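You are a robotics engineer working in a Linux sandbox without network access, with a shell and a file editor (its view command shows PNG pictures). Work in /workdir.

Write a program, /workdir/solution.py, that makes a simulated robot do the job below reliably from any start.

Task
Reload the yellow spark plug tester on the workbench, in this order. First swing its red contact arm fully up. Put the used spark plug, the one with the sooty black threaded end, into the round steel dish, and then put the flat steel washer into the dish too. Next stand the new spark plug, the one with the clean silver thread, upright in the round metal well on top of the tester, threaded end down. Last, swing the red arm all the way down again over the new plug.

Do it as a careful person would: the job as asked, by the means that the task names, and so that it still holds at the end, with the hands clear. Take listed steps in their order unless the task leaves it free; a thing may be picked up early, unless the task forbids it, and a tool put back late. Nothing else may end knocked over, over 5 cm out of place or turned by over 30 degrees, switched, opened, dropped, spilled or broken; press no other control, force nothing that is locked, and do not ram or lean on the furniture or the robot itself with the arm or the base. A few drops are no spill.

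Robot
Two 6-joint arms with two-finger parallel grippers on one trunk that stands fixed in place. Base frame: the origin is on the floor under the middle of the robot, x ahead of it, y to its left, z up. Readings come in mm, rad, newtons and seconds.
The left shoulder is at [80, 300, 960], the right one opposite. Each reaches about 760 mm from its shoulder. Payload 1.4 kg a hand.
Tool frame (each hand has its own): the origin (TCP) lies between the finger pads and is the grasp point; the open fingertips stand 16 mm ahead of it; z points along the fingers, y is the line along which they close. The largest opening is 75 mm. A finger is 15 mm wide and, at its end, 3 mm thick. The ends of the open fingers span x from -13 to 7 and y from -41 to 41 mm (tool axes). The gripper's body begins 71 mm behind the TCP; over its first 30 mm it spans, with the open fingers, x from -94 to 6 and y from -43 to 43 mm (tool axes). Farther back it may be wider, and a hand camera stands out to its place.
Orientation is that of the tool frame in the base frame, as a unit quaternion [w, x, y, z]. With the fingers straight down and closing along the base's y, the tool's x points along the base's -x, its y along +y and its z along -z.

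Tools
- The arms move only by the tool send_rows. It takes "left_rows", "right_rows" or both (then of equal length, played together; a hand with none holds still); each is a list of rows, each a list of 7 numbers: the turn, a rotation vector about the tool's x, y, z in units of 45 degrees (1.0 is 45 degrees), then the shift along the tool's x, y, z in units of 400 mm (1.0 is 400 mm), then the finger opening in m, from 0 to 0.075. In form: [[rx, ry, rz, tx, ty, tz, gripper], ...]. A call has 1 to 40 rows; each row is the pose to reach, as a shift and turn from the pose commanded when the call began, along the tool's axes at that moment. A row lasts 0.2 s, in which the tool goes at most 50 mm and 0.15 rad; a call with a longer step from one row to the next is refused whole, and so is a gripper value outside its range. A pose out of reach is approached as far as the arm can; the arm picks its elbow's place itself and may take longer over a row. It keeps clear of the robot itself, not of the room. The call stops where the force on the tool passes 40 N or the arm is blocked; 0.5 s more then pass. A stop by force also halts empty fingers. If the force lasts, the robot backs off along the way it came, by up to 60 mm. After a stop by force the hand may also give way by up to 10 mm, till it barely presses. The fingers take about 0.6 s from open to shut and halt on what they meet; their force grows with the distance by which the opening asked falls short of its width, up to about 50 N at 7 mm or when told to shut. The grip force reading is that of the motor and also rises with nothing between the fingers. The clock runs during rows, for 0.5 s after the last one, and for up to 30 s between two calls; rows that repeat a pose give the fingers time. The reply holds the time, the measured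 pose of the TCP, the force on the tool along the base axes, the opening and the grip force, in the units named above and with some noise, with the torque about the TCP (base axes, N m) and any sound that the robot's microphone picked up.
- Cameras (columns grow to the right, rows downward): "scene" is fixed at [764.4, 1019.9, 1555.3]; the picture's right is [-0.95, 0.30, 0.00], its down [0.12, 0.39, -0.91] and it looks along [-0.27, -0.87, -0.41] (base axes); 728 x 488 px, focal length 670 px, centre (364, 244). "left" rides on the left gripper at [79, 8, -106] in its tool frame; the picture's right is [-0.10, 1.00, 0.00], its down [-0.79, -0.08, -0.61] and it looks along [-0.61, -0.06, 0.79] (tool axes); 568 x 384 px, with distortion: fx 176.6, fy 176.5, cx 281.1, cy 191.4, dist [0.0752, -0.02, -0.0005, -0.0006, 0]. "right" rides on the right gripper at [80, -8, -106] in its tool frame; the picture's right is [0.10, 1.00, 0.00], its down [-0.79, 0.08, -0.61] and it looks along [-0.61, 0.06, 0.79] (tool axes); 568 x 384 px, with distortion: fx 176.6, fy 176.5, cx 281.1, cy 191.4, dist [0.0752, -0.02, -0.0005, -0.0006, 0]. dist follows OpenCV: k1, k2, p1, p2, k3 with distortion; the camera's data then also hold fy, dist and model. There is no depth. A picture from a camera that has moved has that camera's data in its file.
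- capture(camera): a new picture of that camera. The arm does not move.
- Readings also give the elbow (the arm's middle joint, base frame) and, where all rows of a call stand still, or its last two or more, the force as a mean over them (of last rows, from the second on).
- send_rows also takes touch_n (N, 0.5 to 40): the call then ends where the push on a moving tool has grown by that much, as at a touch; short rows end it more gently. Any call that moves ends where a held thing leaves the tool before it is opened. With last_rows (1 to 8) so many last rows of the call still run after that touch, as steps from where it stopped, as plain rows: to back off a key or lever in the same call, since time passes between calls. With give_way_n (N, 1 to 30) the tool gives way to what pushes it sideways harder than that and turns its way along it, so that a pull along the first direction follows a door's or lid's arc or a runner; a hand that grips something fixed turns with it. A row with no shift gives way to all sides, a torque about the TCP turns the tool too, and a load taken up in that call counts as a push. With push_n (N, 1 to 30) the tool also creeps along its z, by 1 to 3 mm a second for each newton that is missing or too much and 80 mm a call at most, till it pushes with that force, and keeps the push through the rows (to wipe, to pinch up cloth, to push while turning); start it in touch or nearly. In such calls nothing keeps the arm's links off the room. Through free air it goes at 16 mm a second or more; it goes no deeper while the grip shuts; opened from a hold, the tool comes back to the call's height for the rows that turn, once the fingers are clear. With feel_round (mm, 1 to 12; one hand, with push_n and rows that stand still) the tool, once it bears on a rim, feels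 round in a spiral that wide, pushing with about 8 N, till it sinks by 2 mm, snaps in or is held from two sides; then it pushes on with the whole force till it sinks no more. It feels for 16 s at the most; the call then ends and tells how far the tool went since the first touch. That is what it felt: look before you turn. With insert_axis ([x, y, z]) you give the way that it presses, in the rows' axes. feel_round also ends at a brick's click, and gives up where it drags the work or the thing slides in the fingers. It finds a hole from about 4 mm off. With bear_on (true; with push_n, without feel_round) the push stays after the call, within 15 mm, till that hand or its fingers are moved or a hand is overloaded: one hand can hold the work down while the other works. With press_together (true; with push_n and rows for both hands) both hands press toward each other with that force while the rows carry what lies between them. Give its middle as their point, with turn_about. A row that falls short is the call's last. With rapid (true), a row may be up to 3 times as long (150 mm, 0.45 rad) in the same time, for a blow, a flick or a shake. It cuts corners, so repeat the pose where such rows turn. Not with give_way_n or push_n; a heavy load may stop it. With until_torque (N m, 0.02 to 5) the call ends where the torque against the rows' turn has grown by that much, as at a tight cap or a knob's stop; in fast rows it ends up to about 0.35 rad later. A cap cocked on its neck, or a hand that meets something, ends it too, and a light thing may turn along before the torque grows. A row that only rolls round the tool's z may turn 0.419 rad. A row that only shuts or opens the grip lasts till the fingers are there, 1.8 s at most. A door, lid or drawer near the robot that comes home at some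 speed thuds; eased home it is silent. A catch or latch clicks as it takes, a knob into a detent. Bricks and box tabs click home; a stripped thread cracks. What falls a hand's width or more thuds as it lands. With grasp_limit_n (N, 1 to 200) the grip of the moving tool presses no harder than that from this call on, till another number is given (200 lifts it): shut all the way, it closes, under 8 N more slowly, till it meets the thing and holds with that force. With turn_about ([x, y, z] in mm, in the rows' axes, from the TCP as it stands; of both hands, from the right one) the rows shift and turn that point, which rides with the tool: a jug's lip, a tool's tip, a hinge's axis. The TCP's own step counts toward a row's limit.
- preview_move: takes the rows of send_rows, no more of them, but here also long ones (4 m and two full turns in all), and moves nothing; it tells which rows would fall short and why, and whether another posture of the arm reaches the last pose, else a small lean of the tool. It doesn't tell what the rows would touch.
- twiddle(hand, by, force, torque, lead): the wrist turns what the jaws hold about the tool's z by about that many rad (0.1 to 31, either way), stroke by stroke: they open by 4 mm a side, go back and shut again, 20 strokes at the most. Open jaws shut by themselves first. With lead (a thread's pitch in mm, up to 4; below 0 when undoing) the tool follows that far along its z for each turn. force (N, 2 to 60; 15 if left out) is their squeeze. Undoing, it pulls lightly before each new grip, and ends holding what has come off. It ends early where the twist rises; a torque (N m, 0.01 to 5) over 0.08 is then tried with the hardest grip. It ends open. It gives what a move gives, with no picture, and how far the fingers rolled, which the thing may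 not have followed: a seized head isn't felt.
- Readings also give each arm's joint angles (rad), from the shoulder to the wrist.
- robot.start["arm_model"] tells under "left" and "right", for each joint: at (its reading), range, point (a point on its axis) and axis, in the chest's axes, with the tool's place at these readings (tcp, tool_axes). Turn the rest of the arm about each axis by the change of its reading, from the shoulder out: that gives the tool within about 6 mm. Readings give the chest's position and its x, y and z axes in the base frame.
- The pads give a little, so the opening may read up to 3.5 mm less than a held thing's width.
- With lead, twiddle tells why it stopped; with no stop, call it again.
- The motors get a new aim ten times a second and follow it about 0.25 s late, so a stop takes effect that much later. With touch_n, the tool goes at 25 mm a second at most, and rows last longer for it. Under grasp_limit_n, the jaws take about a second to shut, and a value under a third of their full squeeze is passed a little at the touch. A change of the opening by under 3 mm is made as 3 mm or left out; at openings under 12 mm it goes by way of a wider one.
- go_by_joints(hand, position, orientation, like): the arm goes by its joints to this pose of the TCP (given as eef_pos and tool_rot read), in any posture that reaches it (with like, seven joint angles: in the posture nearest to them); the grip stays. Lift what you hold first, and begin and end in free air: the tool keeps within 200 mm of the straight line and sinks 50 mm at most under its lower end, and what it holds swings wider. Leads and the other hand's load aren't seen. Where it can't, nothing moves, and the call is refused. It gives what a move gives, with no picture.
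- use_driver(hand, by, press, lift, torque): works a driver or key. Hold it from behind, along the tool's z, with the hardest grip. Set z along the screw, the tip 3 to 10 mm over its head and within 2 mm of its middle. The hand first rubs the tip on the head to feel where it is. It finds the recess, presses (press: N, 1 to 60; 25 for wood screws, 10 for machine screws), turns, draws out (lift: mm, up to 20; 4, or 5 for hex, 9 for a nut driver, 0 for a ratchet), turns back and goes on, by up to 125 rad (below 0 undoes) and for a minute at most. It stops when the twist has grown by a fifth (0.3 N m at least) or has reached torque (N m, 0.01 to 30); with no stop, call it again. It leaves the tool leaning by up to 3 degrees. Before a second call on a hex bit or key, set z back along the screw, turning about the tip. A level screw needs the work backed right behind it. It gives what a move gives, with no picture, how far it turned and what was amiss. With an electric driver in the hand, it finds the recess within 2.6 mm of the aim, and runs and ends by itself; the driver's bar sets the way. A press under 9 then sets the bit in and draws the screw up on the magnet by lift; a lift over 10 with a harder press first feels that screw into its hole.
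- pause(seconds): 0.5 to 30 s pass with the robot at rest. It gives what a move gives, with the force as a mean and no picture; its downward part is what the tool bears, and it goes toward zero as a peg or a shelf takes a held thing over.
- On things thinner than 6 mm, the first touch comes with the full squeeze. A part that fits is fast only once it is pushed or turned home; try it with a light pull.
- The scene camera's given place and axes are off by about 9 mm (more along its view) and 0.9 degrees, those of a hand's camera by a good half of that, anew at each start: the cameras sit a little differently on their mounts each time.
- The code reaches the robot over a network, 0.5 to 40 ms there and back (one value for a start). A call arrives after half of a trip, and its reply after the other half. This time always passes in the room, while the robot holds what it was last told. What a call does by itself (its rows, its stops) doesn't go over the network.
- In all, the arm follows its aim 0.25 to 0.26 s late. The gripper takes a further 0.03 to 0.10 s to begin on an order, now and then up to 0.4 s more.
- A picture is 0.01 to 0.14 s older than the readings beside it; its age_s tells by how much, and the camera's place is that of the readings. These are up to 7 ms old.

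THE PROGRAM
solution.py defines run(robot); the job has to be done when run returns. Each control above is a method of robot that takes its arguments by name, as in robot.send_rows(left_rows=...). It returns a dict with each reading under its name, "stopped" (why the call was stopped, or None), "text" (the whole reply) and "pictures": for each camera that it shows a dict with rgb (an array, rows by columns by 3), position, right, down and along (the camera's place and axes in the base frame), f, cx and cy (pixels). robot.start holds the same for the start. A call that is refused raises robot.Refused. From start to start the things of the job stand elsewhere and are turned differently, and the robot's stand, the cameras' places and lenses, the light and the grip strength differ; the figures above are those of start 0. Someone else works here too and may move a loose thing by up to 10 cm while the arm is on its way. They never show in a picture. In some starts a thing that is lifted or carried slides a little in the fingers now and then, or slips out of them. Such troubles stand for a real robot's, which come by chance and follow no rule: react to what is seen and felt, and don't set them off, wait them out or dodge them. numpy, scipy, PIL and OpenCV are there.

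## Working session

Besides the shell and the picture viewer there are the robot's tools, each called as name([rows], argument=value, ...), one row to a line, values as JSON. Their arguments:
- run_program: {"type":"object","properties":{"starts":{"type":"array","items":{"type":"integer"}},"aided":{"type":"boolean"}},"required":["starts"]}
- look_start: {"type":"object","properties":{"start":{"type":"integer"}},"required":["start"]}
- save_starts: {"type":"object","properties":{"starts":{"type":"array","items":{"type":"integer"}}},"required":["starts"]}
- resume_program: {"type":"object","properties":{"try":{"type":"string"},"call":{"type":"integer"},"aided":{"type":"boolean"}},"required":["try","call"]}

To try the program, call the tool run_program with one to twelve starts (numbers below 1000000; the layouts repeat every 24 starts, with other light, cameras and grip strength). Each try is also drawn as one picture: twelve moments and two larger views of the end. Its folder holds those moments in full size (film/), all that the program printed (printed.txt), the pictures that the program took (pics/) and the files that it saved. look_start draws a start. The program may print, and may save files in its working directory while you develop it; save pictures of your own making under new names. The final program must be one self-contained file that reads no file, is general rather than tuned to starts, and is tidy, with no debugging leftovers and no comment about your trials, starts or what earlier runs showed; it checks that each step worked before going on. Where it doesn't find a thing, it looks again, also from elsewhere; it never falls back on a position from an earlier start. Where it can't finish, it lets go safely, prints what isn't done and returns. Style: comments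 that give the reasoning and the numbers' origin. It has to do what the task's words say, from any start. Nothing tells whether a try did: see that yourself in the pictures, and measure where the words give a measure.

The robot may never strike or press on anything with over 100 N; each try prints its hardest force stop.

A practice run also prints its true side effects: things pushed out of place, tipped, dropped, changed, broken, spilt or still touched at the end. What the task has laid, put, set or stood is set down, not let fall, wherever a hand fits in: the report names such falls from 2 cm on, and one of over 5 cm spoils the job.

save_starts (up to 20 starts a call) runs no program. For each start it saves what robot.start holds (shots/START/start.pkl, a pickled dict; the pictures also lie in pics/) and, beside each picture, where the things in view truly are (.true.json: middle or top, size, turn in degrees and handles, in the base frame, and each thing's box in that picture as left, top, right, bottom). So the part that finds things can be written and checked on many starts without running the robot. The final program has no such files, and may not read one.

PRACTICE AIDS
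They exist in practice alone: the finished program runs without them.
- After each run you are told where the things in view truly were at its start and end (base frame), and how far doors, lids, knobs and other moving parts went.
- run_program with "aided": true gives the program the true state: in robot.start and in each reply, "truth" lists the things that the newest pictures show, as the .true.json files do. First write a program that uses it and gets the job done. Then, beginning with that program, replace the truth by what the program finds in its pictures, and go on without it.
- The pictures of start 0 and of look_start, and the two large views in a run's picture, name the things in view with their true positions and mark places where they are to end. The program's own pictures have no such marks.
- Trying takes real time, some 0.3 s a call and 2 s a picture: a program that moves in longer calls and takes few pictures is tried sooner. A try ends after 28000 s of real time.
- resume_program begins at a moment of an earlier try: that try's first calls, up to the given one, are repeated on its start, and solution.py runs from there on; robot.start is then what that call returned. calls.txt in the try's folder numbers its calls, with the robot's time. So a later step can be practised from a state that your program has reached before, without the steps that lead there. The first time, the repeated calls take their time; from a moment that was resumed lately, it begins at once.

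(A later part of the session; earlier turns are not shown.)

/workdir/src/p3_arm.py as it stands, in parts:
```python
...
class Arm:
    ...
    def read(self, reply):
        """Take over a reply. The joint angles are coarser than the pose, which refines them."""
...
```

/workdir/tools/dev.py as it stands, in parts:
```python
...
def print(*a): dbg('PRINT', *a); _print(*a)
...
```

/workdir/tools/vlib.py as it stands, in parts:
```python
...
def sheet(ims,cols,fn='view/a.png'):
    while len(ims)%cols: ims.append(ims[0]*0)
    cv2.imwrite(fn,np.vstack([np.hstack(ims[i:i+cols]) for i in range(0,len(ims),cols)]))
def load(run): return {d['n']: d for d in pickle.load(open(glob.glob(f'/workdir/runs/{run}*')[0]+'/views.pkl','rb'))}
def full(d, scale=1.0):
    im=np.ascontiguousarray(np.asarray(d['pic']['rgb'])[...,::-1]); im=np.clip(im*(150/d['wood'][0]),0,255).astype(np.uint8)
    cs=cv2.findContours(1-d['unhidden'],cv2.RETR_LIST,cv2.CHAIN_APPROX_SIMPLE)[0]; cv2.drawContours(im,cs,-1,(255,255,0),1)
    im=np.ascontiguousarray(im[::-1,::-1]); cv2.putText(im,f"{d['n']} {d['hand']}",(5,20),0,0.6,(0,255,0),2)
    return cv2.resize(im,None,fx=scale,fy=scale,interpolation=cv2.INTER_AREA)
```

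```bash
cd /workdir && cat src/p4_things.py && for k in 10 14; do echo == $k; grep -E "find_tester|sight|lever|knob|spot" runs/019_start$k/dbg.txt | head -30 | cut -c1-170; done; cat tools/dev.py
```

```text
# ---- The things on the bench -------------------------------------------------------------------
class Tester:
    def __init__(self, place, yaw):
        self.place, self.yaw, self.axes = place, yaw, turn(yaw * UP)
        self.lever = LEVER_DOWN

    def world(self, local):
        return self.place + local @ self.axes.T

    def local(self, points):
        return (points - self.place) @ self.axes

    def outline(self, eye):
        eye = self.local(eye)
        outline = Outline()
        outline.add_box(CASE * UP, CASE, CASE_ROUNDING, eye, (24, 18, 12), YELLOW)
        # Only the post's upper part: the well or a plug may hide the rest.
        outline.add_box(POST_MIDDLE + 7 * UP, POST - 22 * UP, 1.0, eye, (0, 0, 8), DARK)
        (x0, x1), y, (z0, z1) = DISPLAY_X, DISPLAY_Y, DISPLAY_Z
        if unit(eye - [(x0 + x1) / 2, y, z1])[1] < -0.25:
            for x, z, sign in ((x0, z0, -1), (x1, z1, 1)):
                outline.add_line((x0 + 1, y, z), (x1 - 1, y, z), 14, sign * UP, DARK)
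                outline.add_line((x, y, z0 + 1), (x, y, z1 - 1), 6, sign * EYE[0], DARK)
        return outline.moved(self.place, self.axes)

    def on_lever(self, angle, along=KNOB_ALONG, above=KNOB_ABOVE):
        """A point that rides on the lever; by default the middle of its knob."""
        sine, cosine = np.sin(angle), np.cos(angle)
        return self.world(HINGE + times(above * sine - along * cosine, EYE[1])
                          + times(above * cosine + along * sine, UP))

    def covers(self, points, margin=0.0):
        return (np.abs(self.local(points)[..., :2]) < CASE[:2] + margin).all(-1)

    def bodies(self):
        """Corners of the case, the post, the well and the lever."""
        well = [circle(WELL + height * UP, UP, WELL_RADIUS) for height in (0, WELL_DEPTH)]
        lever = [box_corners(point, KNOB_RADIUS) for point in self.lever_line()]
        return [self.world(box_corners(CASE * UP, CASE)), self.world(box_corners(POST_MIDDLE, POST)),
                self.world(np.vstack(well)), np.vstack(lever)]

    def lever_line(self):
        return self.on_lever(self.lever, np.array([0, KNOB_ALONG, KNOB_ALONG]),
                             np.array([0, 0, KNOB_ABOVE + 2]))

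    def lever_in(self, view):
        """The lever's angle in a picture: where its bar and knob fall on red. None if unseen."""
        angles = np.arange(-20, 131) * DEG
        pixels = view.project(self.on_lever(angles[:, None], np.array([25, 35, 45, 55, 62, 66]),
                                            np.array([0, 0, 0, 0, 0, KNOB_ABOVE])))
        red = (np.clip(sample(view.red, pixels) / 0.15 - 1.3, 0, 1) * view.shows(pixels)).mean(1)
        best = (red + 0.1 * np.cos(angles - self.lever)).argmax()   # other red things may be behind
        knob, further = self.on_lever(angles[best] + np.array([0, DEG]))
        if red[best] < 0.55 or abs(unit(further - knob) @ unit(knob - view.place)) > 0.9:
            return None
        return np.average(angles, weights=np.maximum(red - 0.7 * red[best], 0)
                          * (np.abs(angles - angles[best]) < 20 * DEG))

    def has_plug_in(self, view):
        """Whether something pale over the well, a plug's ceramic, hides the paint behind it.
        None if the picture can't tell."""
        points = self.world(WELL + times(PLUG_HALF - np.arange(*CERAMIC[:2]), UP))
        rays = unit(points - view.place)
        beyond = points + times(np.outer(np.linspace(0, 1, 12), (CASE_TOP - points[:, 2])
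                                         / np.minimum(rays[:, 2], -0.01)), rays)
        pixels = view.project(points)
        pixels = pixels[view.without(self.bodies()[1::2]).shows(pixels) & self.covers(beyond[-1], -6)
                        & (self.fittings_distance(beyond).min(0) > 3)]
        dbg('well?', len(pixels), sample(view.grey, pixels)[::3] * 10 if len(pixels) else '', sample(view.light, pixels)[::3] if len(pixels) else '')  # DBG
        if len(pixels) < 6:
            return None
        return np.mean((sample(view.grey, pixels) > -0.2) & (sample(view.light, pixels) > -1.2)) > 0.7

    def case_distance(self, points):
        return box_distance(np.abs(self.local(points) - CASE * UP) - CASE)

    def fittings_distance(self, points):
        """Distance from the post, the well and the test key."""
        local = self.local(points)
        distance = box_distance(np.abs(local - POST_MIDDLE) - POST - 4 * EYE[0])   # hinge pin
        for top, radius in ((WELL + WELL_DEPTH * UP, WELL_RADIUS), (KEY, KEY_RADIUS)):
            off = local - top
            distance = np.minimum(distance, box_distance(
                np.stack([norm(off[..., :2]) - radius, off[..., 2]], -1)))
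        return distance

    def lever_distance(self, points):
        hinge, end, top = self.lever_line()
        return np.minimum(rod_distance(points, hinge, end),
                          rod_distance(points, end, top)) - KNOB_RADIUS


def find_tester(view, spread, known):
    """The tester as a picture shows it, or None. spread is the covariance of the camera's pose;
    known is the tester as it stood before, if at all."""
    yellow = ((view.grey < -0.3) & (view.red < 0.3) & (view.light > -1.4)).astype(np.float32)
    grid = level_grid((650, 0), (250, 500), 5, BENCH + CASE[2])
    pixels = view.project(grid)
    blob = cv2.GaussianBlur(sample(yellow, pixels) * view.shows(pixels), (0, 0), 9)
    if blob.max() < 0.35:
        return None
    pose = view.place, view.axes

    def fitted(place, yaw):
        # Fitting moves the camera; turning the tester is the same as circling round it.
        circling = np.r_[np.cross(UP, view.place - place), UP] * 10 * DEG
        loose = spread + np.diag([400, 400, 0, 0, 0, 0]) + np.outer(circling, circling)
        tester = Tester(place, yaw)
        guess = search_camera(view, tester.outline(view.place), *pose, 30, [0])
        fit, count, share = fit_camera(view, tester.outline, guess, pose, loose, view.shows)
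        back = view.axes @ fit[1].T
        place = view.place + back @ (place - fit[0])
        return count, share, Tester(np.r_[place[:2], BENCH], yaw + turn_vector(back)[2])

    if known:
        count, share, tester = max((fitted(known.place, known.yaw + extra * DEG)
                                    for extra in (0, -8, 8)), key=lambda fit: fit[0])
        if count > 45 and share > 0.5:
            return tester
    middle = grid[np.unravel_index(blob.argmax(), blob.shape)] - CASE[2] * UP
    count, _, tester = max((fitted(middle, yaw) for yaw in np.arange(0, 360, 15) * DEG),
                           key=lambda fit: fit[0])
    return tester if count > 65 else None   # a wrong turn lacks the display's and post's points


== 10
[4] find_tester [601.4 13.7 900. ] 60.57 None
[4]   sight left n 76 0.72 chi 5.70 [ 2.5 -1. -24.4]
[6]   sight left n 71 0.79 chi 7.00 [ 3.7 1.5 -1.4]
[8]   sight left n 73 0.71 chi 2.71 [-0.9 -1.3 -1.4]
[10]   sight left n 77 0.62 chi 1.39 [ 0.4 -0.9 1.3]
[13]   sight right n 76 0.62 chi 3.26 [ 10.2 -10. -14. ]
[15]   sight right n 52 0.52 chi 3.13 [ 2.1 -2.2 -0.8]
[17]   sight right n 54 0.62 chi 1.76 [-2.9 0.5 -0.8]
[19]   sight right n 69 0.56 chi 1.20 [-0.4 0.4 0.9]
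[20] lever []
[20]   spot dish 0.83 [ 616.5 -269.2 941. ] off [  30.9 -564.8   20. ] (tilt 0)
[20]   spot new plug 1.14 [614.2 194.8 910.5] off [ 27.  361.2   0.5] (tilt 90)
[20]   spot used plug 0.46 [ 589.5 -226.2 924.5] off [ -21.1 -220.   -45.5] (tilt 90)
[20]   spot washer 0.94 [ 490.9 -177.3 901.4] off [-220.6 -382.1    0.4] (tilt 0)
[20] knob left 60.00 60.00 -1.19
[20] knob right 55.00 60.00 -0.96
[20] knob left 60.00 60.00 -1.19
[20] knob right 55.00 60.00 -0.96
[20] knob left 60.00 60.00 -1.19
[20] knob right 55.00 60.00 -0.96
[20] knob left 60.00 60.00 -1.19
[20] knob right 55.00 60.00 -0.96
[20] knob left 60.00 60.00 -1.19
[20] knob right 55.00 60.00 -0.96
[20] knob left 60.00 60.00 -1.19
[20] knob right 55.00 60.00 -0.96
== 14
[4] find_tester [568. 83. 900.] 61.57 None
[4]   sight left n 97 0.78 chi 6.94 [-5. 1.6 26.1]
[6]   sight left n 85 0.73 chi 31.37 [ 5.7 2.2 -7.1]
[8]   sight left n 75 0.64 chi 12.54 [-2.7 0. 3. ]
[10]   sight left n 75 0.61 chi 4.42 [-2.8 1.4 -1.5]
[13]   sight right n 83 0.67 chi 1.37 [-23.9 10.3 -2.3]
[15]   sight right n 69 0.56 chi 3.52 [ 0.7 1.5 -3.1]
[17]   sight right n 44 0.57 chi 3.54 [ 1.5 -2.1 0. ]
[19]   sight right n 73 0.60 chi 0.17 [0.1 0.4 0.2]
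[20] lever [-18.7]
[20]   spot dish 0.78 [ 579.8 -181.2 941. ] off [  22.9 -526.1   20. ] (tilt 0)
[20]   spot new plug 0.97 [579.1 264. 910.5] off [ 22.2 361.3   0.5] (tilt 90)
[20]   spot used plug 0.61 [ 568.3 -490.7 910.5] off [  -9.2 -554.   -59.5] (tilt 90)
[20]   spot washer 0.85 [450. 54.5 901.4] off [-235.3  -56.7    0.4] (tilt 0)
[20] knob left 60.00 60.00 -1.33
[20] knob right 50.00 60.00 -0.91
[20] knob left 60.00 60.00 -1.33
[20] knob right 50.00 60.00 -0.91
[20] knob left 60.00 60.00 -1.33
[20] knob right 50.00 60.00 -0.91
[20] knob left 60.00 60.00 -1.33
[20] knob right 50.00 60.00 -0.91
[20] knob left 60.00 60.00 -1.33
[20] knob right 50.00 60.00 -0.91
[20] knob left 60.00 60.00 -1.33
[20] knob right 50.00 60.00 -0.91


# ---- development wrapper
import pickle as _pickle, time as _time
np.set_printoptions(precision=1, suppress=True, linewidth=220)
_NAMES = {'dish': 'parts dish', 'washer': 'washer', 'used plug': 'sooty spark plug', 'new plug': 'new spark plug'}
class _Log:
    def __init__(s, robot):
        s.r = robot; s.start = robot.start; s.Refused = robot.Refused; s.n = 0
        s.truth = {}; s.note(robot.start); s.views = []; s.job = None
    def note(s, r):
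        for e in r.get('truth') or []: s.truth[e['name']] = e
    def mine(s, job, name):
        t = s.truth.get('spark plug tester'); e = s.truth.get(name)
        if not t or not e or not job.tester: return None
        return job.tester.world(Tester(np.r_[t['centre'][:2], 900.], t['yaw'] * DEG).local(np.array(e['centre'])))
    def off(s, job, thing, place):
        p = s.mine(job, _NAMES[thing.name])
        return '' if p is None or place is None else f"{place - p} (tilt {s.truth[_NAMES[thing.name]].get('tilt')})"
    def __getattr__(s, name):
        def call(**kw):
            r = getattr(s.r, name)(**kw); s.n += 1; s.note(r); s.last = r
            if r.get('stopped'): dbg('STOPPED', r['stopped'])
            for l in r['text'].split('\n'):
                if 'heard' in l: dbg('SOUND', l)
            return r
        return call
_lines = []; LOG = None
def dbg(*a):
    _lines.append(f'[{LOG.n if LOG else 0}] ' + ' '.join(f'{v:.2f}' if isinstance(v, (float, np.floating)) else ' '.join(str(v).split()) if isinstance(v, np.ndarray) else str(v) for v in a))
_print = print
def print(*a): dbg('PRINT', *a); _print(*a)
_look = Bench.look
def _logged_look(self, arm, *a, **kw):
    v = _look(self, arm, *a, **kw)
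    pic = dict(LOG.last['pictures'][arm.name])
    LOG.views.append(dict(n=LOG.n, hand=arm.name, pic=pic, place=v.place, axes=v.axes, unhidden=v.unhidden, wood=arm.wood,
        tester=self.tester and (self.tester.place, turn_vector(self.tester.axes)[2]), lever=self.tester and self.tester.lever, truth=copy.deepcopy(LOG.truth),
        mine={k: LOG.mine(self, n) for k, n in _NAMES.items()}, things={t.name: (t.place, t.axis, t.known) for t in self.things},
        arms={a.name: (a.pose, a.opening, a.held and a.held.name, a.hold) for a in self.arms}))
    return v
Bench.look = _logged_look
_run = run
def run(robot):
    global LOG
    LOG = _Log(robot); t = _time.process_time(); del _lines[:]
    try: _run(LOG)
    finally:
        dbg('cpu', _time.process_time() - t)
        _pickle.dump(LOG.views, open('views.pkl', 'wb')); open('dbg.txt', 'w').write('\n'.join(_lines) + '\n')
```

```bash
cd /workdir && cat tools/vlib.py tools/show.py && cat src/p2_view.py | sed -n 1,238p
```

```text
import sys,pickle,json,glob,time
exec(''.join(open(f).read() for f in sorted(glob.glob('/workdir/src/p[1-9]*.py'))))
np.set_printoptions(precision=1, suppress=True, linewidth=200)
def dbg(*a): pass
def mk(d):
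    v=View(d['pic'],d['place'],d['axes']); v.unhidden=d['unhidden'].copy(); v.develop(d['wood']); return v
def crop(v,p,half=45,out=130,layers=('rgb','neutral','light'),draw=None):
    c=v.project(np.array(p,float)); h=half/v.pixel_size(np.array(p,float))*1.15
    xs=np.linspace(-h,h,out); px=np.stack(np.meshgrid(c[0]+xs,c[1]+xs),-1); r=[]
    for l in layers:
        im=sample(getattr(v,l),px)
        if l=='light': im=(im+2)/2.6
        if l!='rgb': im=np.dstack([im*255]*3); im[...,0]=np.where(v.shows(px),im[...,0],120)
        im=np.clip(im,0,255).astype(np.uint8)[...,::-1].copy()
        if draw is not None and l==layers[0]:
            for q in (v.project(draw)-c+h)/(2*h)*(out-1): cv2.circle(im,(int(round(q[0])),int(round(q[1]))),0,(0,255,0),-1)
        r.append(im)
    return np.hstack(r)
def sheet(ims,cols,fn='view/a.png'):
    while len(ims)%cols: ims.append(ims[0]*0)
    cv2.imwrite(fn,np.vstack([np.hstack(ims[i:i+cols]) for i in range(0,len(ims),cols)]))
def load(run): return {d['n']: d for d in pickle.load(open(glob.glob(f'/workdir/runs/{run}*')[0]+'/views.pkl','rb'))}
def full(d, scale=1.0):
    im=np.ascontiguousarray(np.asarray(d['pic']['rgb'])[...,::-1]); im=np.clip(im*(150/d['wood'][0]),0,255).astype(np.uint8)
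    cs=cv2.findContours(1-d['unhidden'],cv2.RETR_LIST,cv2.CHAIN_APPROX_SIMPLE)[0]; cv2.drawContours(im,cs,-1,(255,255,0),1)
    im=np.ascontiguousarray(im[::-1,::-1]); cv2.putText(im,f"{d['n']} {d['hand']}",(5,20),0,0.6,(0,255,0),2)
    return cv2.resize(im,None,fx=scale,fy=scale,interpolation=cv2.INTER_AREA)
exec(open('/workdir/tools/vlib.py').read())
V=load(sys.argv[1]); ns=[min(V,key=lambda n:abs(n-int(a)-0.1)) for a in sys.argv[2:]]
sheet([full(V[n]) for n in ns], 2 if len(ns) in (2,4) else min(3,len(ns)))
# ---- Pictures ----------------------------------------------------------------------------------
YELLOW, DARK = 0, 1     # layers of View.contrast


class View:
    """A picture with its camera's pose. Colours are taken relative to the bench's wood, which
    cancels the light and the camera's colour cast."""

    def __init__(self, picture, place, axes):
        self.rgb = np.asarray(picture["rgb"], np.float32)
        self.focal = np.array([picture["f"], picture.get("fy", picture["f"])])
        self.centre = np.array([picture["cx"], picture["cy"]]) - 0.5     # to pixel middles
        self.lens = np.array(picture.get("dist", np.zeros(5)), float)[:4]
        self.place, self.axes = place, axes
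        self.unhidden = np.ones(self.rgb.shape[:2], np.uint8)

    def project(self, points, place=None, axes=None):
        local = (points - (self.place if place is None else place)) @ (
            self.axes if axes is None else axes)
        flat = local[..., :2] / np.maximum(local[..., 2:], 1e-3)
        # The lens's polynomial folds back beyond the picture's corners, so it is held there.
        x, y = np.clip(flat[..., 0], -2, 2), np.clip(flat[..., 1], -2, 2)
        r2 = np.minimum(x * x + y * y, 4.3)
        k1, k2, p1, p2 = self.lens
        skew = np.stack([2 * p1 * x * y + p2 * (r2 + 2 * x * x),
                         2 * p2 * x * y + p1 * (r2 + 2 * y * y)], -1)
        return self.centre + self.focal * (times(1 + k1 * r2 + k2 * r2 * r2, flat) + skew)

    def pixel_size(self, point):
        return norm(point - self.place) / self.focal[0]

    def without(self, bodies):
        """This view less what convex bodies hide, each given by its corners."""
        view = copy.copy(self)
        view.unhidden = self.unhidden.copy()
        for corners in bodies:
            if ((corners - self.place) @ self.axes[:, 2]).min() > 0:
                hull = cv2.convexHull(self.project(corners).round().astype(np.int32))
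                cv2.fillConvexPoly(view.unhidden, hull, 0)
                cv2.polylines(view.unhidden, [hull], True, 0, 3)
        return view

    def shows(self, pixels):
        return (sample(self.unhidden, pixels) > 0) & self.in_frame(pixels)

    def in_frame(self, pixels, margin=4):
        return ((pixels > margin) & (pixels < np.array(self.rgb.shape[1::-1]) - margin)).all(-1)

    def wood_colour(self, known):
        """Median colour of the bench within the arms' reach, most of which is bare. Once the
        colour is roughly known, only what resembles it counts."""
        pixels = self.project(level_grid((600, 0), (100, 330), 8, BENCH))
        colours = sample(self.rgb, pixels)[self.shows(pixels)] + 0.5
        warmth = np.log(colours[:, 0] / colours[:, 2])
        if known is None:
            return np.median(colours[warmth < 1.1], axis=0)     # the yellow paint has 1.5
        alike = ((np.abs(warmth - np.log(known[0] / known[2])) < 0.16)
                 & (np.abs(np.log(colours[:, 1] / known[1])) < 0.5))
        return np.median(colours[alike], axis=0) if alike.sum() > 200 else known

    def develop(self, wood):
        red, green, blue = cv2.split(cv2.GaussianBlur(self.rgb / wood, (0, 0), 0.6))
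        self.contrast = np.dstack([red - blue, -red])
        self.light = np.log((red + green + blue) / 3 + 0.05)
        # Greyness is 0 for wood, also in knots and shadows, 0.18 for steel and ceramic and -0.5
        # for the tester's paint. Redness is 0.1 for that paint and 0.5 for the lever.
        self.grey = (blue - red) / (blue + red + 0.04)
        self.red = (red - green) / (red + green + 0.1)
        self.neutral = np.clip(self.grey / 0.11 - 0.2, 0, 1)


def sample(image, pixels):
    """The image's values at these pixels; 0 outside of it."""
    flat = np.clip(pixels.reshape(-1, 2), -9, 9999).astype(np.float32)
    rows = np.pad(flat, ((0, -len(flat) % 1024), (0, 0))).reshape(-1, 1024, 2)
    values = cv2.remap(image, rows, None, cv2.INTER_LINEAR)
    return values.reshape((-1,) + image.shape[2:])[:len(flat)].reshape(
        pixels.shape[:-1] + image.shape[2:])


class Outline:
    """Points on a body's edges, each with the edge's direction, the way out of the body and
    the contrast layer that falls on that way."""

    def __init__(self):
        self.points, self.along, self.out = (np.zeros((0, 3)) for _ in range(3))
        self.layer = np.zeros(0, int)

    def add_line(self, a, b, count, out, layer):
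        a, b = np.asarray(a, float), np.asarray(b, float)
        self.points = np.r_[self.points, a + times((np.arange(count) + 0.5) / count, b - a)]
        self.along = np.r_[self.along, np.tile(unit(b - a), (count, 1))]
        self.out = np.r_[self.out, np.tile(out, (count, 1))]
        self.layer = np.r_[self.layer, [layer] * count]

    def add_box(self, middle, half, rounding, eye, counts, layer):
        """The silhouette of a box with rounded edges; counts are the points per x, y, z edge."""
        inner = EYE * (half - rounding)
        for i in np.flatnonzero(counts):
            for one, other in zip(*combinations([1, -1], [1, -1])):
                u, v = one * inner[i - 1], other * inner[i - 2]
                for out in grazing(middle + u + v, EYE[i], rounding, eye):
                    if out @ u >= 0 and out @ v >= 0:
                        on = middle + u + v + rounding * out
                        self.add_line(on - inner[i], on + inner[i], counts[i], out, layer)

    def moved(self, place, axes):
        self.points = place + self.points @ axes.T
        self.along, self.out = self.along @ axes.T, self.out @ axes.T
        return self

    def drawn(self, view, place=None, axes=None):
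        """Pixels of the points and the outward normals of their edges in the picture."""
        pixels, along, out = view.project(
            np.stack([self.points, self.points + self.along, self.points + self.out]), place, axes)
        normals = unit(along - pixels)[:, ::-1] * [1, -1]
        return pixels, times(np.sign(((out - pixels) * normals).sum(1)), normals)


def grazing(point, axis, radius, eye):
    """The two normals of a cylinder at which the eye's rays graze it."""
    towards = eye - point - axis * ((eye - point) @ axis)
    cosine = min(radius / max(norm(towards), 1e-6), 0.99)
    side = np.sqrt(1 - cosine ** 2) * np.cross(axis, unit(towards))
    return cosine * unit(towards) + side, cosine * unit(towards) - side


def find_edges(view, pixels, normals, layer, reach):
    """Offset (px) along each normal to the steepest fall of its layer, and the size of that."""
    steps = np.arange(-reach - 1.5, reach + 1.6, 0.5)
    lines = pixels[:, None] + steps[:, None] * normals[:, None]
    each = np.arange(len(pixels))
    across = (normals[:, ::-1] * [1, -1])[:, None]
    profile = sum(sample(view.contrast, lines + k * across)[each, :, layer] for k in (-1, 0, 1))
    fall, steps = (profile[:, :-4] - profile[:, 4:]) / 3, steps[3:-3]
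    before, here, after = fall[:, :-2], fall[:, 1:-1], fall[:, 2:]
    peaks = here * (here >= before) * (here >= after) * np.exp(-0.5 * (steps / reach) ** 2)
    best = peaks.argmax(1)
    before, here, after = before[each, best], here[each, best], after[each, best]
    between = np.clip((after - before) / np.maximum(2 * here - before - after, 1e-6), -1, 1)
    return steps[best] + between / 4, here


def pose_change(place, axes, from_place, from_axes):
    """Shift and turn (6 numbers, in the outer frame) that lead from one pose to another."""
    return np.concatenate([place - from_place, turn_vector(axes @ flip(from_axes))], -1)


def search_camera(view, outline, place, axes, span, rolls):
    """Coarse camera pose: of a grid, span mm each way, the one with most contrast on the edges."""
    smooth = cv2.GaussianBlur(view.contrast, (0, 0), 2)
    slopes = [cv2.Sobel(smooth, -1, *order) / 8 for order in ((1, 0), (0, 1))]
    normals = outline.drawn(view, place, axes)[1]
    ahead = unit(outline.points.mean(0) - place)
    side = unit(np.cross(ahead, UP))
    a, b, c = combinations(np.linspace(-1, 1, 23), np.linspace(-1, 1, 23), [-0.4, 0, 0.4])
    places = place + span * (times(a, side) + times(b, np.cross(ahead, side)) + times(c, ahead))
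    each = np.arange(len(normals))
    found = []
    for rolled in turn(times(rolls, ahead)) @ axes:
        pixels = view.project(outline.points, places[:, None], rolled)
        fall = -sum(sample(slope, pixels)[:, each, outline.layer] * normals[:, k]
                    for k, slope in enumerate(slopes))
        scores = np.clip(fall, 0, 0.06).sum(1)
        found.append((scores.max(), places[scores.argmax()], rolled))
    return max(found, key=lambda f: f[0])[1:]


def fit_camera(view, outline_from, guess, prior, spread, usable):
    """Refine a camera pose so that an outline lies on the picture's edges. prior is the pose
    expected, spread its covariance. Gives the pose, what the edges alone tell about it (matrix
    and vector of the normal equations) and the number and share of the points that fit."""
    place, axes = guess
    firmness = np.linalg.inv(spread)
    for reach in (6, 4, 3, 2, 2, 2):
        outline = outline_from(place)
        pixels, normals = outline.drawn(view, place, axes)
        offsets, falls = find_edges(view, pixels, normals, outline.layer, reach)
        offsets += np.where(outline.layer == YELLOW, 0.19, -0.08)   # blur shifts the edges so
        counted = usable(pixels)
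        nudged = [view.project(outline.points, place + 1e-4 * e, axes) for e in EYE]
        nudged += [view.project(outline.points, place, turn(1e-4 * e) @ axes) for e in EYE]
        slopes = ((np.array(nudged) - pixels) * normals).sum(-1) * counted / 1e-4
        pull, step = firmness @ pose_change(place, axes, *prior), np.zeros(6)
        for _ in range(4):
            misses = (offsets - step @ slopes) / (0.3 * reach)
            weights = counted * np.clip((falls - 0.06) / 0.12, 0, 1) / (1 + misses ** 2) ** 2
            # Edges scatter by 0.15 px, but neighbours err alike, so each counts as 0.5 px.
            weighted = slopes * weights / 0.5 ** 2
            matrix, vector = weighted @ slopes.T, weighted @ offsets
            step = np.linalg.solve(matrix + firmness, vector - pull)
        place, axes = place + step[:3], turn(step[3:]) @ axes
    fitting = weights.sum()
    return (place, axes, matrix, vector - matrix @ step), fitting, fitting / max(counted.sum(), 1)


def finger_outline(opening):
    """The fingers' edges that the hand's camera sees against the background."""
    outline = Outline()
    for side in (1, -1):
        outer = np.c_[6 + 0.0045 * (16 - FINGER_Z), side * (opening / 2 + FINGER_THICK), FINGER_Z]
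        x, z = PAD[3:].T
        back = np.c_[x, side * (opening / 2 + 0.46 - 0.049 * z), z]     # the pads toe in a little
        for edge, out in ((outer, side), (back, -side)):
            for a, b in zip(edge, edge[1:]):
                outline.add_line(a, b, 3, out * EYE[1], DARK)
        tip = np.array([6, side * (opening / 2 + 1), 15.5])
        outline.add_line(tip - 0.1 * EYE[1], tip + 0.1 * EYE[1], 3, unit([1, 0, 1]), DARK)
    return outline


def hand_shadows(opening):
    """Corners of convex bodies that cover the gripper in its own camera's picture."""
    half = opening / 2
    bodies = [[(x, y, z) for x in (-94, 8) for y in (-46, 46) for z in (-58, -100)],
              [(x, y, z) for x in (-60, -12) for y in (-32, 32) for z in (-90, -150)]]
    stations = [(16, -3, 2.7), (-12, -31, 7.7), (-42, -62, 21), (-64, -94, 27)]  # z, back, thick
    for side in (1, -1):
        for pair in zip(stations, stations[1:]):
            bodies.append([(x, side * y, z) for z, back, thick in pair
                           for x, y in ((6.5, half), (6.5, half + thick), (back, half))])
    return [np.array(body, float) for body in bodies]


def hand_spheres(opening):
    """Spheres (x, y, z, radius) that stand for the hand when its way is planned."""
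    half = opening / 2
    finger = [(5, 1.4, 14.8, 1.5), (-1.5, 1.4, 14.8, 1.5), (4, 2.3, 6, 2.5), (-11, 2.3, 5, 2.5),
              (3, 3.3, -4, 3.5), (-21, 3, -5, 3.5), (2, 5, -15, 5), (-29, 4, -17, 5),
              (0, 8, -28, 8), (-42, 6, -33, 7), (-3, 14, -47, 13), (-45, 14, -52, 12),
              (-84, 12, -56, 11)]
    spheres = [(x, side * (half + y), z, r) for x, y, z, r in finger for side in (1, -1)]
    spheres += [(x, y, -72, 14) for x in (-83, -44, -5) for y in (-33, 0, 33)]      # body
    spheres += [(-44, 0, -105, 31), (-44, 0, -140, 31), (-44, 0, -180, 40), (-105, 0, -166, 40)]
    spheres += [(25, 0, -119, 10), (55, 0, -117, 12), (85, 0, -114, 22)]            # camera
    return np.array(spheres, float)
```

```bash
cd /workdir && cat src/p1_base.py | sed -n 1,62p
```

```text
"""Reload the spark plug tester.

The arms' readings are off by a centimetre and some degrees, while the plug's hexagon has about
1 mm of room in the well. So the tester, whose shape is known, serves as a calibration target:
each hand picture that shows it improves a model of that arm's errors, and the fingers in the
same pictures show how the camera sits on the hand. All places are given in the base frame as
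tied to the tester, in mm and rad. Loose things are found anew right before they are taken.
"""
import copy

import cv2
import numpy as np
from scipy.spatial.transform import Rotation

DEG = np.pi / 180
EYE = np.eye(3)
UP = EYE[2]

# ---- Shapes of the things, measured in rectified pictures --------------------------------------
BENCH = 900.0               # height of the tester's foot; a deviation ends up in the arms' models
# Tester frame: origin under its middle, x along the case towards the well, y towards the post.
CASE = np.array([70.0, 55.0, 30.0])         # half sizes
CASE_ROUNDING = 5.0
CASE_TOP = BENCH + 60.0
DISPLAY_X, DISPLAY_Y, DISPLAY_Z = (-52.4, 22.1), -55.75, (13.6, 36.9)
POST_MIDDLE, POST = np.array([35.0, 46.5, 99.0]), np.array([8.4, 6.1, 40.0])
KEY, KEY_RADIUS = np.array([-35.0, 0.0, 62.0]), 12.0
WELL = np.array([35.0, 10.0, 60.0])         # middle of its floor
WELL_DEPTH, WELL_RADIUS = 26.0, 16.6        # outer radius; the bore's is 13
HINGE = np.array([35.0, 46.2, 134.3])
KNOB_ALONG, KNOB_ABOVE, KNOB_RADIUS = 66.0, 13.0, 7.0    # knob's middle, from the hinge
LEVER_DOWN, LEVER_UP = 0.0, 110 * DEG       # the stops of the red contact arm ("lever" below)
# A plug's sections: from, to (from its middle towards the thread), radius.
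THREAD, SHELL, HEXAGON = (23.5, 33.5, 6.8), (14.3, 23.5, 9.7), (5.0, 14.3, 11.4)
CERAMIC, CONE, TERMINAL = (-20.0, 5.0, 6.5), (-24.0, -20.0, 4.5), (-33.5, -24.0, 2.5)
PLUG_SECTIONS = (TERMINAL, CONE, CERAMIC, HEXAGON, SHELL, THREAD)
PLUG_HALF = 33.5
PLUG_LYING = 10.5                           # height of the axis when it lies on its hexagon
WASHER_RADIUS, WASHER_HOLE, WASHER_THICK = 12.0, 6.5, 2.8
DISH_RADIUS, DISH_FLOOR_RADIUS, DISH_HEIGHT, DISH_FLOOR = 74.0, 60.0, 41.0, BENCH + 14.0

# ---- Shape of the hand (tool frame), from its own pictures and from touching the bench ---------
# A finger is a flat triangle. Outline of its pad (x, z), from the straight edge on the camera's
# side round the tip to the sloping back edge, and its thickness along z.
PAD = np.array([[6.5, -50], [6.5, 16.3], [-2.5, 16.3], [-4.3, 14], [-16.7, 4], [-25.8, -6],
                [-33.9, -16], [-42.4, -26]])
FINGER_Z = np.array([-40, -34, -26, -18, -12, -7, 0, 7, 14.0])
FINGER_THICK = np.array([19.3, 16.8, 13.5, 10.2, 7.7, 6.7, 5.5, 4.25, 3.0])
TIP_THICK = 2.7
SHUT_TIPS = np.array([2.0, 0.0, 16.3])
OPEN = 75.0


class Failed(Exception):
    """A step didn't work out; the message says why."""


# ---- Geometry; most functions take stacks of vectors or matrices -------------------------------
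def norm(v):
    return np.linalg.norm(v, axis=-1)
```

```bash
cd /workdir && cat > /tmp/a.py <<'E'
exec(open('/workdir/tools/vlib.py').read())
ims=[]
for r in ('019_start10','019_start14'):
    V=load(r); ims+= [full(V[4]), full(V[15])]
sheet(ims,2)
E
python3 /tmp/a.py; python3 - <<'E'
import glob,json
for f in sorted(glob.glob('/workdir/shots/*/pics/*scene.true.json'), key=lambda s:int(s.split('/')[3])):
    t=json.load(open(f)); t=t if isinstance(t,list) else t.get('things',t)
    o=[]
    for e in t:
        if e['name'] in('spark plug tester','parts dish','washer','new spark plug','sooty spark plug'): o.append(f"{e['name'].split()[0][:5]} {[round(x) for x in e['centre'][:2]]} {round(e.get('yaw',0))}")
    print(f.split('/')[3],' | '.join(o))
E
```

```text
0 sooty [571, 40] -180 | parts [534, -321] -129 | washe [467, -13] -138 | new [596, 200] 90 | spark [580, 20] -120
1 sooty [571, 90] -180 | parts [565, -166] -77 | washe [464, 20] -124 | new [596, 250] 90 | spark [580, 70] -120
2 sooty [571, -10] -180 | parts [633, -286] -70 | washe [463, -187] 94 | new [596, 150] 90 | spark [580, -30] -120
3 sooty [571, 40] -180 | parts [630, -223] 17 | washe [479, -187] -176 | new [596, 200] 90 | spark [580, 20] -120
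4 sooty [621, 40] -180 | parts [590, -297] 163 | washe [524, -187] -95 | new [646, 200] 90 | spark [630, 20] -120
5 sooty [571, 40] -180 | parts [569, -286] -76 | washe [477, -101] -83 | new [596, 200] 90 | spark [580, 20] -120
6 sooty [571, 140] -180 | parts [561, -226] 90 | washe [473, 1] 7 | new [596, 300] 90 | spark [580, 120] -120
7 sooty [621, 40] -180 | parts [568, -285] -106 | washe [526, -108] -147 | new [646, 200] 90 | spark [630, 20] -120
8 sooty [571, 40] -180 | parts [509, -249] 95 | washe [590, -120] -152 | new [596, 200] 90 | spark [580, 20] -120
9 sooty [571, -10] -180 | parts [529, -288] 74 | washe [468, -63] 136 | new [596, 150] 90 | spark [580, -30] -120
10 sooty [571, 40] -180 | parts [593, -262] 93 | washe [468, -170] 120 | new [596, 200] 90 | spark [580, 20] -120
11 sooty [571, -10] -180 | parts [549, -278] 1 | washe [531, -151] -118 | new [596, 150] 90 | spark [580, -30] -120
12 sooty [571, 90] -180 | parts [542, -137] 1 | washe [490, -50] -180 | new [596, 250] 90 | spark [580, 70] -120
13 sooty [571, 40] -180 | parts [610, -305] -8 | washe [616, -97] 60 | new [596, 200] 90 | spark [580, 20] -120
14 sooty [571, 90] -180 | parts [584, -192] 40 | washe [462, 45] 38 | new [596, 250] 90 | spark [580, 70] -120
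15 sooty [571, 40] -180 | parts [551, -283] 94 | washe [462, -121] 16 | new [596, 200] 90 | spark [580, 20] -120
16 sooty [571, 90] -180 | parts [534, -222] 138 | washe [459, -45] 0 | new [596, 250] 90 | spark [580, 70] -120
17 sooty [571, 40] -180 | parts [542, -214] 82 | washe [553, -102] -110 | new [596, 200] 90 | spark [580, 20] -120
18 sooty [621, 90] -180 | parts [562, -118] 7 | washe [514, 1] 94 | new [646, 250] 90 | spark [630, 70] -120
19 sooty [621, 40] -180 | parts [618, -267] -142 | washe [597, -111] 7 | new [646, 200] 90 | spark [630, 20] -120
20 sooty [571, -10] -180 | parts [534, -239] 168 | washe [470, -80] 12 | new [596, 150] 90 | spark [580, -30] -120
21 sooty [571, 90] -180 | parts [567, -224] 20 | washe [460, -71] 164 | new [596, 250] 90 | spark [580, 70] -120
22 sooty [571, 40] -180 | parts [515, -303] 175 | washe [467, -85] 97 | new [596, 200] 90 | spark [580, 20] -120
23 sooty [571, -10] -180 | parts [550, -328] -80 | washe [620, -205] -178 | new [596, 150] 90 | spark [580, -30] -120
```

View /workdir/view/a.png

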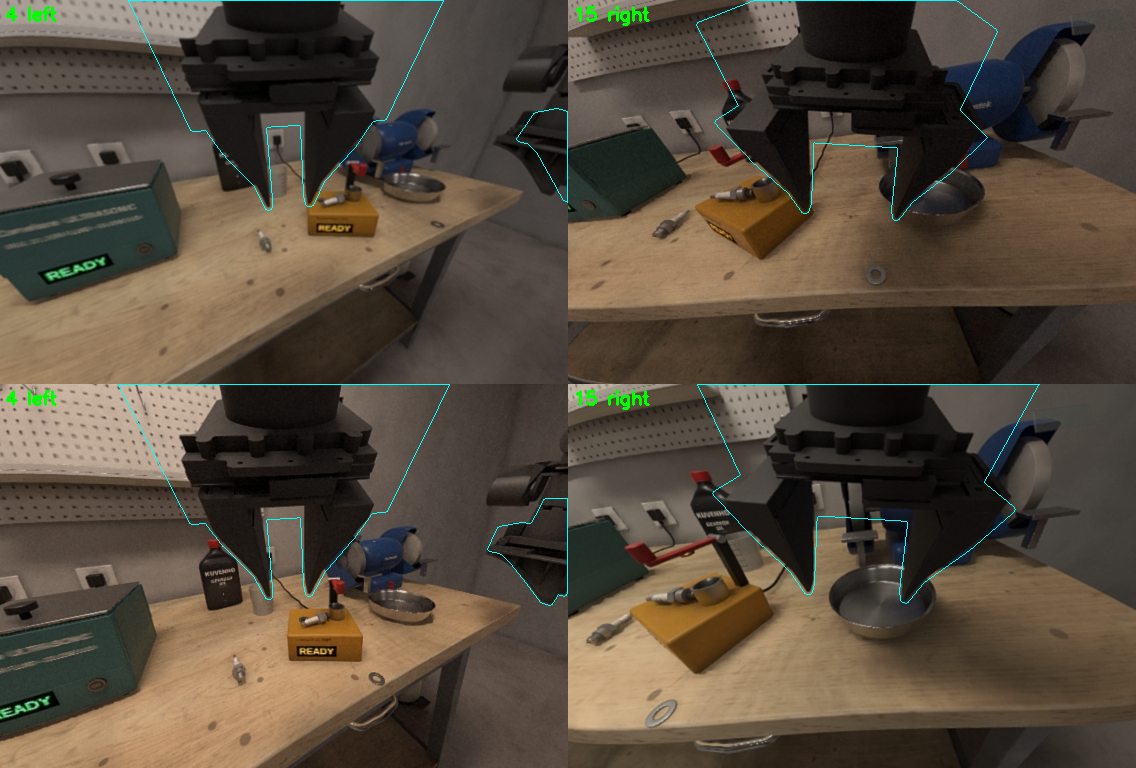

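```bash
cd /workdir && sed -n 1,251p src/p3_arm.py
```

```text
# ---- The arms ----------------------------------------------------------------------------------
# From robot.start["arm_model"], with the arm stretched upwards: the axis of each of the six
# joints and the link that follows it. Both arms use the right one's sense of turning here.
JOINT_AXES = EYE[[2, 1, 1, 1, 0, 2]]
LINKS = np.array([[20, 0, 0], [0, 0, 264], [-60, 0, 245], [0, 0, 74], [0, 0, 0], [44, 0, 166.3]])
UPPER_ARM, FOREARM, FOREARM_BEND = 264.0, np.hypot(60, 245), np.arctan2(60, 245)
# The ranges of the joints; the elbow is kept from stretching, where it would lose a direction.
JOINT_LOW = np.array([-1.5, -1.0, FOREARM_BEND + 0.16, -1.535, -1.45, -2.059])
JOINT_HIGH = np.array([1.5, 2.0, 3.0, 1.535, 1.45, 2.059])
# Friction stops each joint this far short of its command; by the gears' play, the link stays
# a little more behind. Both were measured over many poses.
STICKING = np.array([0.22, 0.7, 0.55, 0.5, 0.28, 0.3]) * DEG
PLAY = np.array([0.15, 0.04, 0.01, 0.01, 0.04, 0.05]) * DEG
SLACK = np.array([0.25, 0.4, 0.35, 0.2, 0.15, 0.4]) * DEG    # not worth reversing a joint for
STIFFNESS = np.array([80, 80, 80, 10, 10, 10]) * 1000.0      # N mm per rad, from their give
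# The unknown errors of an arm, and how large each is apt to be.
BASE_SHIFT, BASE_TURN, ZEROS, SAG, MOUNT_SHIFT, MOUNT_TURN = (
    slice(0, 3), slice(3, 6), slice(6, 12), slice(12, 15), slice(15, 18), slice(18, 21))
ERROR_SIZES = np.r_[15, 25, 12, np.array([0.8, 0.8, 2.5, 0.1, 0.4, 0.3, 2.8, 1.4, 2.2]) * DEG,
                    np.array([0.08, 0.3, 0.12]) * DEG, 6, 6, 6, np.full(3, 0.35 * DEG)]
UNMODELLED = np.diag(np.repeat([0.45, 0.08 * DEG], 3) ** 2)     # what they leave of a camera pose


def forward(joints):
    """Tool pose from the foot of the arm (its first axis, at the shoulder's height)."""
    place, axes = 0.0, EYE
    for i, link in enumerate(LINKS):
        axes = axes @ turn(times(joints[..., i], JOINT_AXES[i]))
        place = place + axes @ link
    return place, axes


def inverse(place, axes):
    """Joints for a tool pose; beyond reach, the elbow's comes out below its range. The last two
    axes meet in a point in the arm's upright plane, which leaves a two-link problem."""
    wrist = place - axes @ LINKS[5]
    azimuth = np.arctan2(wrist[..., 1], wrist[..., 0])
    local = turn(times(-azimuth, UP)) @ axes
    pitch = np.arctan2(local[..., 0, 2], local[..., 2, 2]) % (2 * np.pi)
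    out = norm(wrist[..., :2]) - LINKS[0, 0] - LINKS[3, 2] * np.sin(pitch)
    up = wrist[..., 2] - LINKS[3, 2] * np.cos(pitch)
    cosine = (out ** 2 + up ** 2 - UPPER_ARM ** 2 - FOREARM ** 2) / (2 * UPPER_ARM * FOREARM)
    bend = np.arccos(np.clip(cosine, -1, 1))
    shoulder = np.arctan2(out, up) - np.arctan2(FOREARM * np.sin(bend),
                                                UPPER_ARM + FOREARM * np.cos(bend))
    elbow = bend + FOREARM_BEND
    return np.stack([azimuth, shoulder, elbow, pitch - shoulder - elbow,
                     -np.arcsin(np.clip(local[..., 1, 2], -1, 1)),
                     np.arctan2(local[..., 1, 0], local[..., 1, 1])], -1)


def joint_room(joints):
    """Least distance of a joint from its limits. The nearly stretched elbow turns far for a
    small step of the hand, so its distance counts a quarter."""
    return np.minimum((joints - JOINT_LOW) * [1, 1, 0.25, 1, 1, 1], JOINT_HIGH - joints).min(-1)


def rows_for(change, shift, angle):
    """How many rows a change of pose takes, given the most that one row is to shift and turn."""
    return int(max(norm(change[:3]) / shift, norm(change[3:]) / angle)) + 1


class Arm:
    """One arm: its readings, the model of their errors, and moves to true poses."""

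    def __init__(self, robot, name):
        self.robot, self.name = robot, name
        self.side = 1 if name == "left" else -1
        self.foot = np.array([60.0, 300.0 * self.side, 960.0])
        self.errors = np.zeros(len(ERROR_SIZES))
        self.covariance = np.diag(ERROR_SIZES ** 2)
        self.sightings = []         # fitted camera poses, from which the errors are estimated
        self.sense = np.zeros(6)    # side of the friction band at which each joint rests, -1 to 1
        self.sticking = STICKING    # refined after each free move, as is the droop
        self.droop = np.zeros(6)    # command less reading, without the friction's part
        self.held = None            # the thing in the fingers
        self.hold = None            # its middle and axis in the tool frame
        self.grip = None            # see grip_axes
        self.wood = None
        self.read(robot.start)
        self.aim = self.reached = self.command = self.sent = self.joints
        self.asked_opening = min(self.opening, OPEN)
        picture = robot.start["pictures"][name]
        place, axes = forward(self.joints)
        camera = np.array([picture["right"], picture["down"], picture["along"]]).T
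        self.given_mount = ((picture["position"] - self.foot - place) @ axes,
                            axes.T @ turn(turn_vector(camera)))

    def read(self, reply):
        """Take over a reply. The joint angles are coarser than the pose, which refines them."""
        q = np.array(reply[self.name + "_joint angles"])
        joints = np.r_[-self.side * q[0], q[1], q[3], q[4], -self.side * (q[5:] - [np.pi / 2, 0])]
        place = reply[self.name + "_eef_pos"] - self.foot
        axes = Rotation.from_quat(np.roll(reply[self.name + "_tool_rot"], -1)).as_matrix()
        noise = np.repeat([0.1, 1e-3], 3)
        slopes = pose_change(*forward(joints + 7e-4 * np.eye(6)), *forward(joints)) / noise
        miss = pose_change(place, axes, *forward(joints)) / noise
        self.joints = joints + 7e-4 * np.linalg.solve(slopes @ slopes.T + np.eye(6), slopes @ miss)
        self.opening = reply[self.name + "_gripper_width"]
        if self.held:
            place, axes = self.pose
            self.held.place, self.held.axis = place + axes @ self.hold[0], axes @ self.hold[1]

    # -- From readings to true poses and back
    def deflection(self, joints, errors):
        """Link angles less motor angles: wrong zeros, and sag that grows with gravity's lever."""
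        pitch = joints[..., 1:4].sum(-1)
        zero = np.zeros_like(pitch)
        reach = 2.6 * np.sin(joints[..., 1]) - 1.5
        lean = np.tanh(5 * np.sin(joints[..., 4]) * np.cos(pitch))
        loads = np.stack([zero, reach, zero, np.sin(pitch), lean, zero], -1)
        sag = errors[..., SAG] + np.array([0.16, 0.25, 0.18]) * DEG
        return errors[..., ZEROS] + loads * sag[..., [0, 0, 0, 1, 2, 2]]

    def pose_at(self, joints, errors=None):
        errors = self.errors if errors is None else errors
        place, axes = forward(joints + self.deflection(joints, errors))
        base = turn(errors[..., BASE_TURN])
        return self.foot + errors[..., BASE_SHIFT] + apply(base, place), base @ axes

    def joints_for(self, place, axes):
        base = turn(self.errors[BASE_TURN])
        joints = inverse((place - self.foot - self.errors[BASE_SHIFT]) @ base, base.T @ axes)
        return joints - self.deflection(joints - self.errors[ZEROS], self.errors)

    @property
    def links(self):
        """The present joint angles behind the gears' play."""
        return self.joints - PLAY * self.sense

    @property
    def pose(self):
        return self.pose_at(self.links)

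    def camera_pose(self, joints, errors):
        """The camera's true pose at these joints; with None for them, in the tool frame."""
        place = self.given_mount[0] + errors[..., MOUNT_SHIFT]
        axes = turn(errors[..., MOUNT_TURN]) @ self.given_mount[1]
        if joints is None:
            return place, axes
        tool_place, tool = self.pose_at(joints, errors)
        return tool_place + apply(tool, place), tool @ axes

    def camera_slopes(self, joints):
        """The camera's pose and how it changes with each of the errors."""
        pose, steps = self.camera_pose(joints, self.errors), 1e-3 * ERROR_SIZES
        return pose, pose_change(*self.camera_pose(joints, self.errors + np.diag(steps)),
                                 *pose).T / steps

    def camera_spread(self, joints):
        """The camera's pose and its covariance."""
        pose, slopes = self.camera_slopes(joints)
        return pose, slopes @ self.covariance @ slopes.T + 4 * UNMODELLED

    def learn(self, joints, fit):
        """Add a fitted camera pose and estimate the errors anew from all of them."""
        self.sightings.append((joints, fit))
        for _ in range(2):
            total, pull = np.diag(ERROR_SIZES ** -2), -self.errors / ERROR_SIZES ** 2
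            for age, (at, (place, axes, matrix, vector)) in enumerate(self.sightings[::-1]):
                pose, slopes = self.camera_slopes(at)
                # What the model leaves out limits what one picture can tell. The newest counts
                # most, so that the model is best where the hand is at work.
                doubt = UNMODELLED * (1 if at is None else 0.3 + np.sqrt(age))
                soften = slopes.T @ np.linalg.inv(np.eye(6) + matrix @ doubt)
                total += soften @ matrix @ slopes
                pull += soften @ (matrix @ pose_change(place, axes, *pose) + vector)
            self.covariance = np.linalg.inv(total)
            self.errors = self.errors + self.covariance @ pull

    # -- Moving
    def steer(self, aim):
        """Work out the command for one row: every joint is sent as far beyond its aim as
        friction and play will hold it back. A joint jumps when it reverses, so it stays put
        rather than go back by a little, and the wrist makes up for the three large ones."""
        def moving(wanted):
            ahead = wanted - self.reached
            return np.abs(ahead) > np.where(ahead * self.sense < 0, SLACK, 0.04 * DEG)

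        wanted = np.r_[np.where(moving(aim), aim, self.reached)[:3], aim[3:]]
        places = forward(np.r_[[aim, wanted], wanted + DEG * np.eye(6)[3:5]])[0]
        wanted[3:5] += DEG * (places[0] - places[1]) @ np.linalg.pinv(places[2:] - places[1])
        moves = moving(wanted)
        self.sense = np.where(moves, np.sign(wanted - self.reached), self.sense)
        self.aim, self.reached = aim, np.where(moves, wanted, self.reached)
        beyond = wanted + self.droop + (self.sticking + PLAY) * self.sense
        self.command = np.where(moves, beyond, self.command)

    def follow(self, path, openings=None, push=None, **options):
        """Go through these joint angles, a row each or as many as the rows' limits ask for.
        With push (N, 0 too) the hand is taken to be in touch, and presses down that hard."""
        path = np.atleast_2d(path)
        openings = np.broadcast_to(self.asked_opening if openings is None else openings, len(path))
        force = (self.held.weight if self.held else 0) - (push or 0)
        steps = [np.r_[self.sent, 0]]
        for aim, self.asked_opening in zip(path, np.clip(openings, 0, OPEN)):
            self.steer(aim)
            # Merely aiming lower would bend the soft wrist and slide the fingertips forward;
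            # so each joint gets just its share of the force.
            levers = (forward(aim + 1e-3 * np.eye(6))[0] - forward(aim)[0])[:, 2] / 1e-3
            last, self.sent = self.sent, np.clip(self.command + force * levers / STIFFNESS,
                                                 JOINT_LOW - [0, 0, 0.08, 0, 0, 0], JOINT_HIGH)
            count = rows_for(pose_change(*forward(self.sent), *forward(last)), 45, 0.135)
            steps += [np.r_[command, self.asked_opening]
                      for command in np.linspace(last, self.sent, count + 1)[1:]]
        steps = np.array(steps + 2 * steps[-1:])    # the robot's solver needs two more to arrive
        for first in range(0, len(steps) - 1, 40):
            part = steps[first:first + 41]
            places, axes = forward(part[:, :6])
            rows = np.c_[turn_vector(axes[0].T @ axes) / (45 * DEG),
                         (places - places[0]) @ axes[0] / 400, part[:, 6] / 1000]
            try:
                reply = self.robot.send_rows(**{self.name + "_rows": rows[1:].tolist()}, **options)
            except self.robot.Refused as refusal:
                self.aim = self.reached = self.command = self.sent = part[0, :6]
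                raise Failed(f"a move of the {self.name} arm was refused: {refusal}") from refusal
            self.read(reply)
            lost = self.held if self.opening < 1.5 else None
            if reply["stopped"] or lost:    # a stop makes the measured pose the commanded one
                self.sent = self.joints if reply["stopped"] else part[-1, :6]
                self.aim = self.reached = self.command = self.sent
                if lost:
                    lost.known, self.held = False, None
                    raise Failed(f"the {lost.name} slipped out of the fingers")
                raise Failed(f"the {self.name} arm {reply['stopped']}")
        if push is None:
            miss, self.reached = self.reached - self.links, self.links
            if np.abs(miss).max() > 0.8 * DEG: dbg('  miss', self.name, miss / DEG, 'droop', self.droop / DEG, 'at', self.links)  # DBG
            self.droop = np.clip(self.droop + 0.3 * miss, -1.2 * DEG, 1.2 * DEG)
            self.sticking = np.clip(self.sticking + 0.2 * miss * self.sense,
                                    0.3 * STICKING, 1.7 * STICKING)

    def trace(self, places, axes, **options):
        """Go through these true tool poses."""
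        path = self.joints_for(places, axes)
        if joint_room(path).min() < -0.035:
            raise Failed(f"a pose is out of the {self.name} arm's reach")
        self.follow(path, **options)

    def go_straight(self, place, axes, step, **options):
        """Go along a straight line from the last aim, step mm a row."""
        start_place, start_axes = self.pose_at(self.aim)
        change = pose_change(place, axes, start_place, start_axes)
        shares = np.linspace(0, 1, rows_for(change, step, 0.08) + 1)[1:, None]
        self.trace(start_place + shares * change[:3], turn(shares * change[3:]) @ start_axes,
                   **options)

    def set_opening(self, opening, push=0, **options):
        self.follow(self.aim, opening, push, **options)
```

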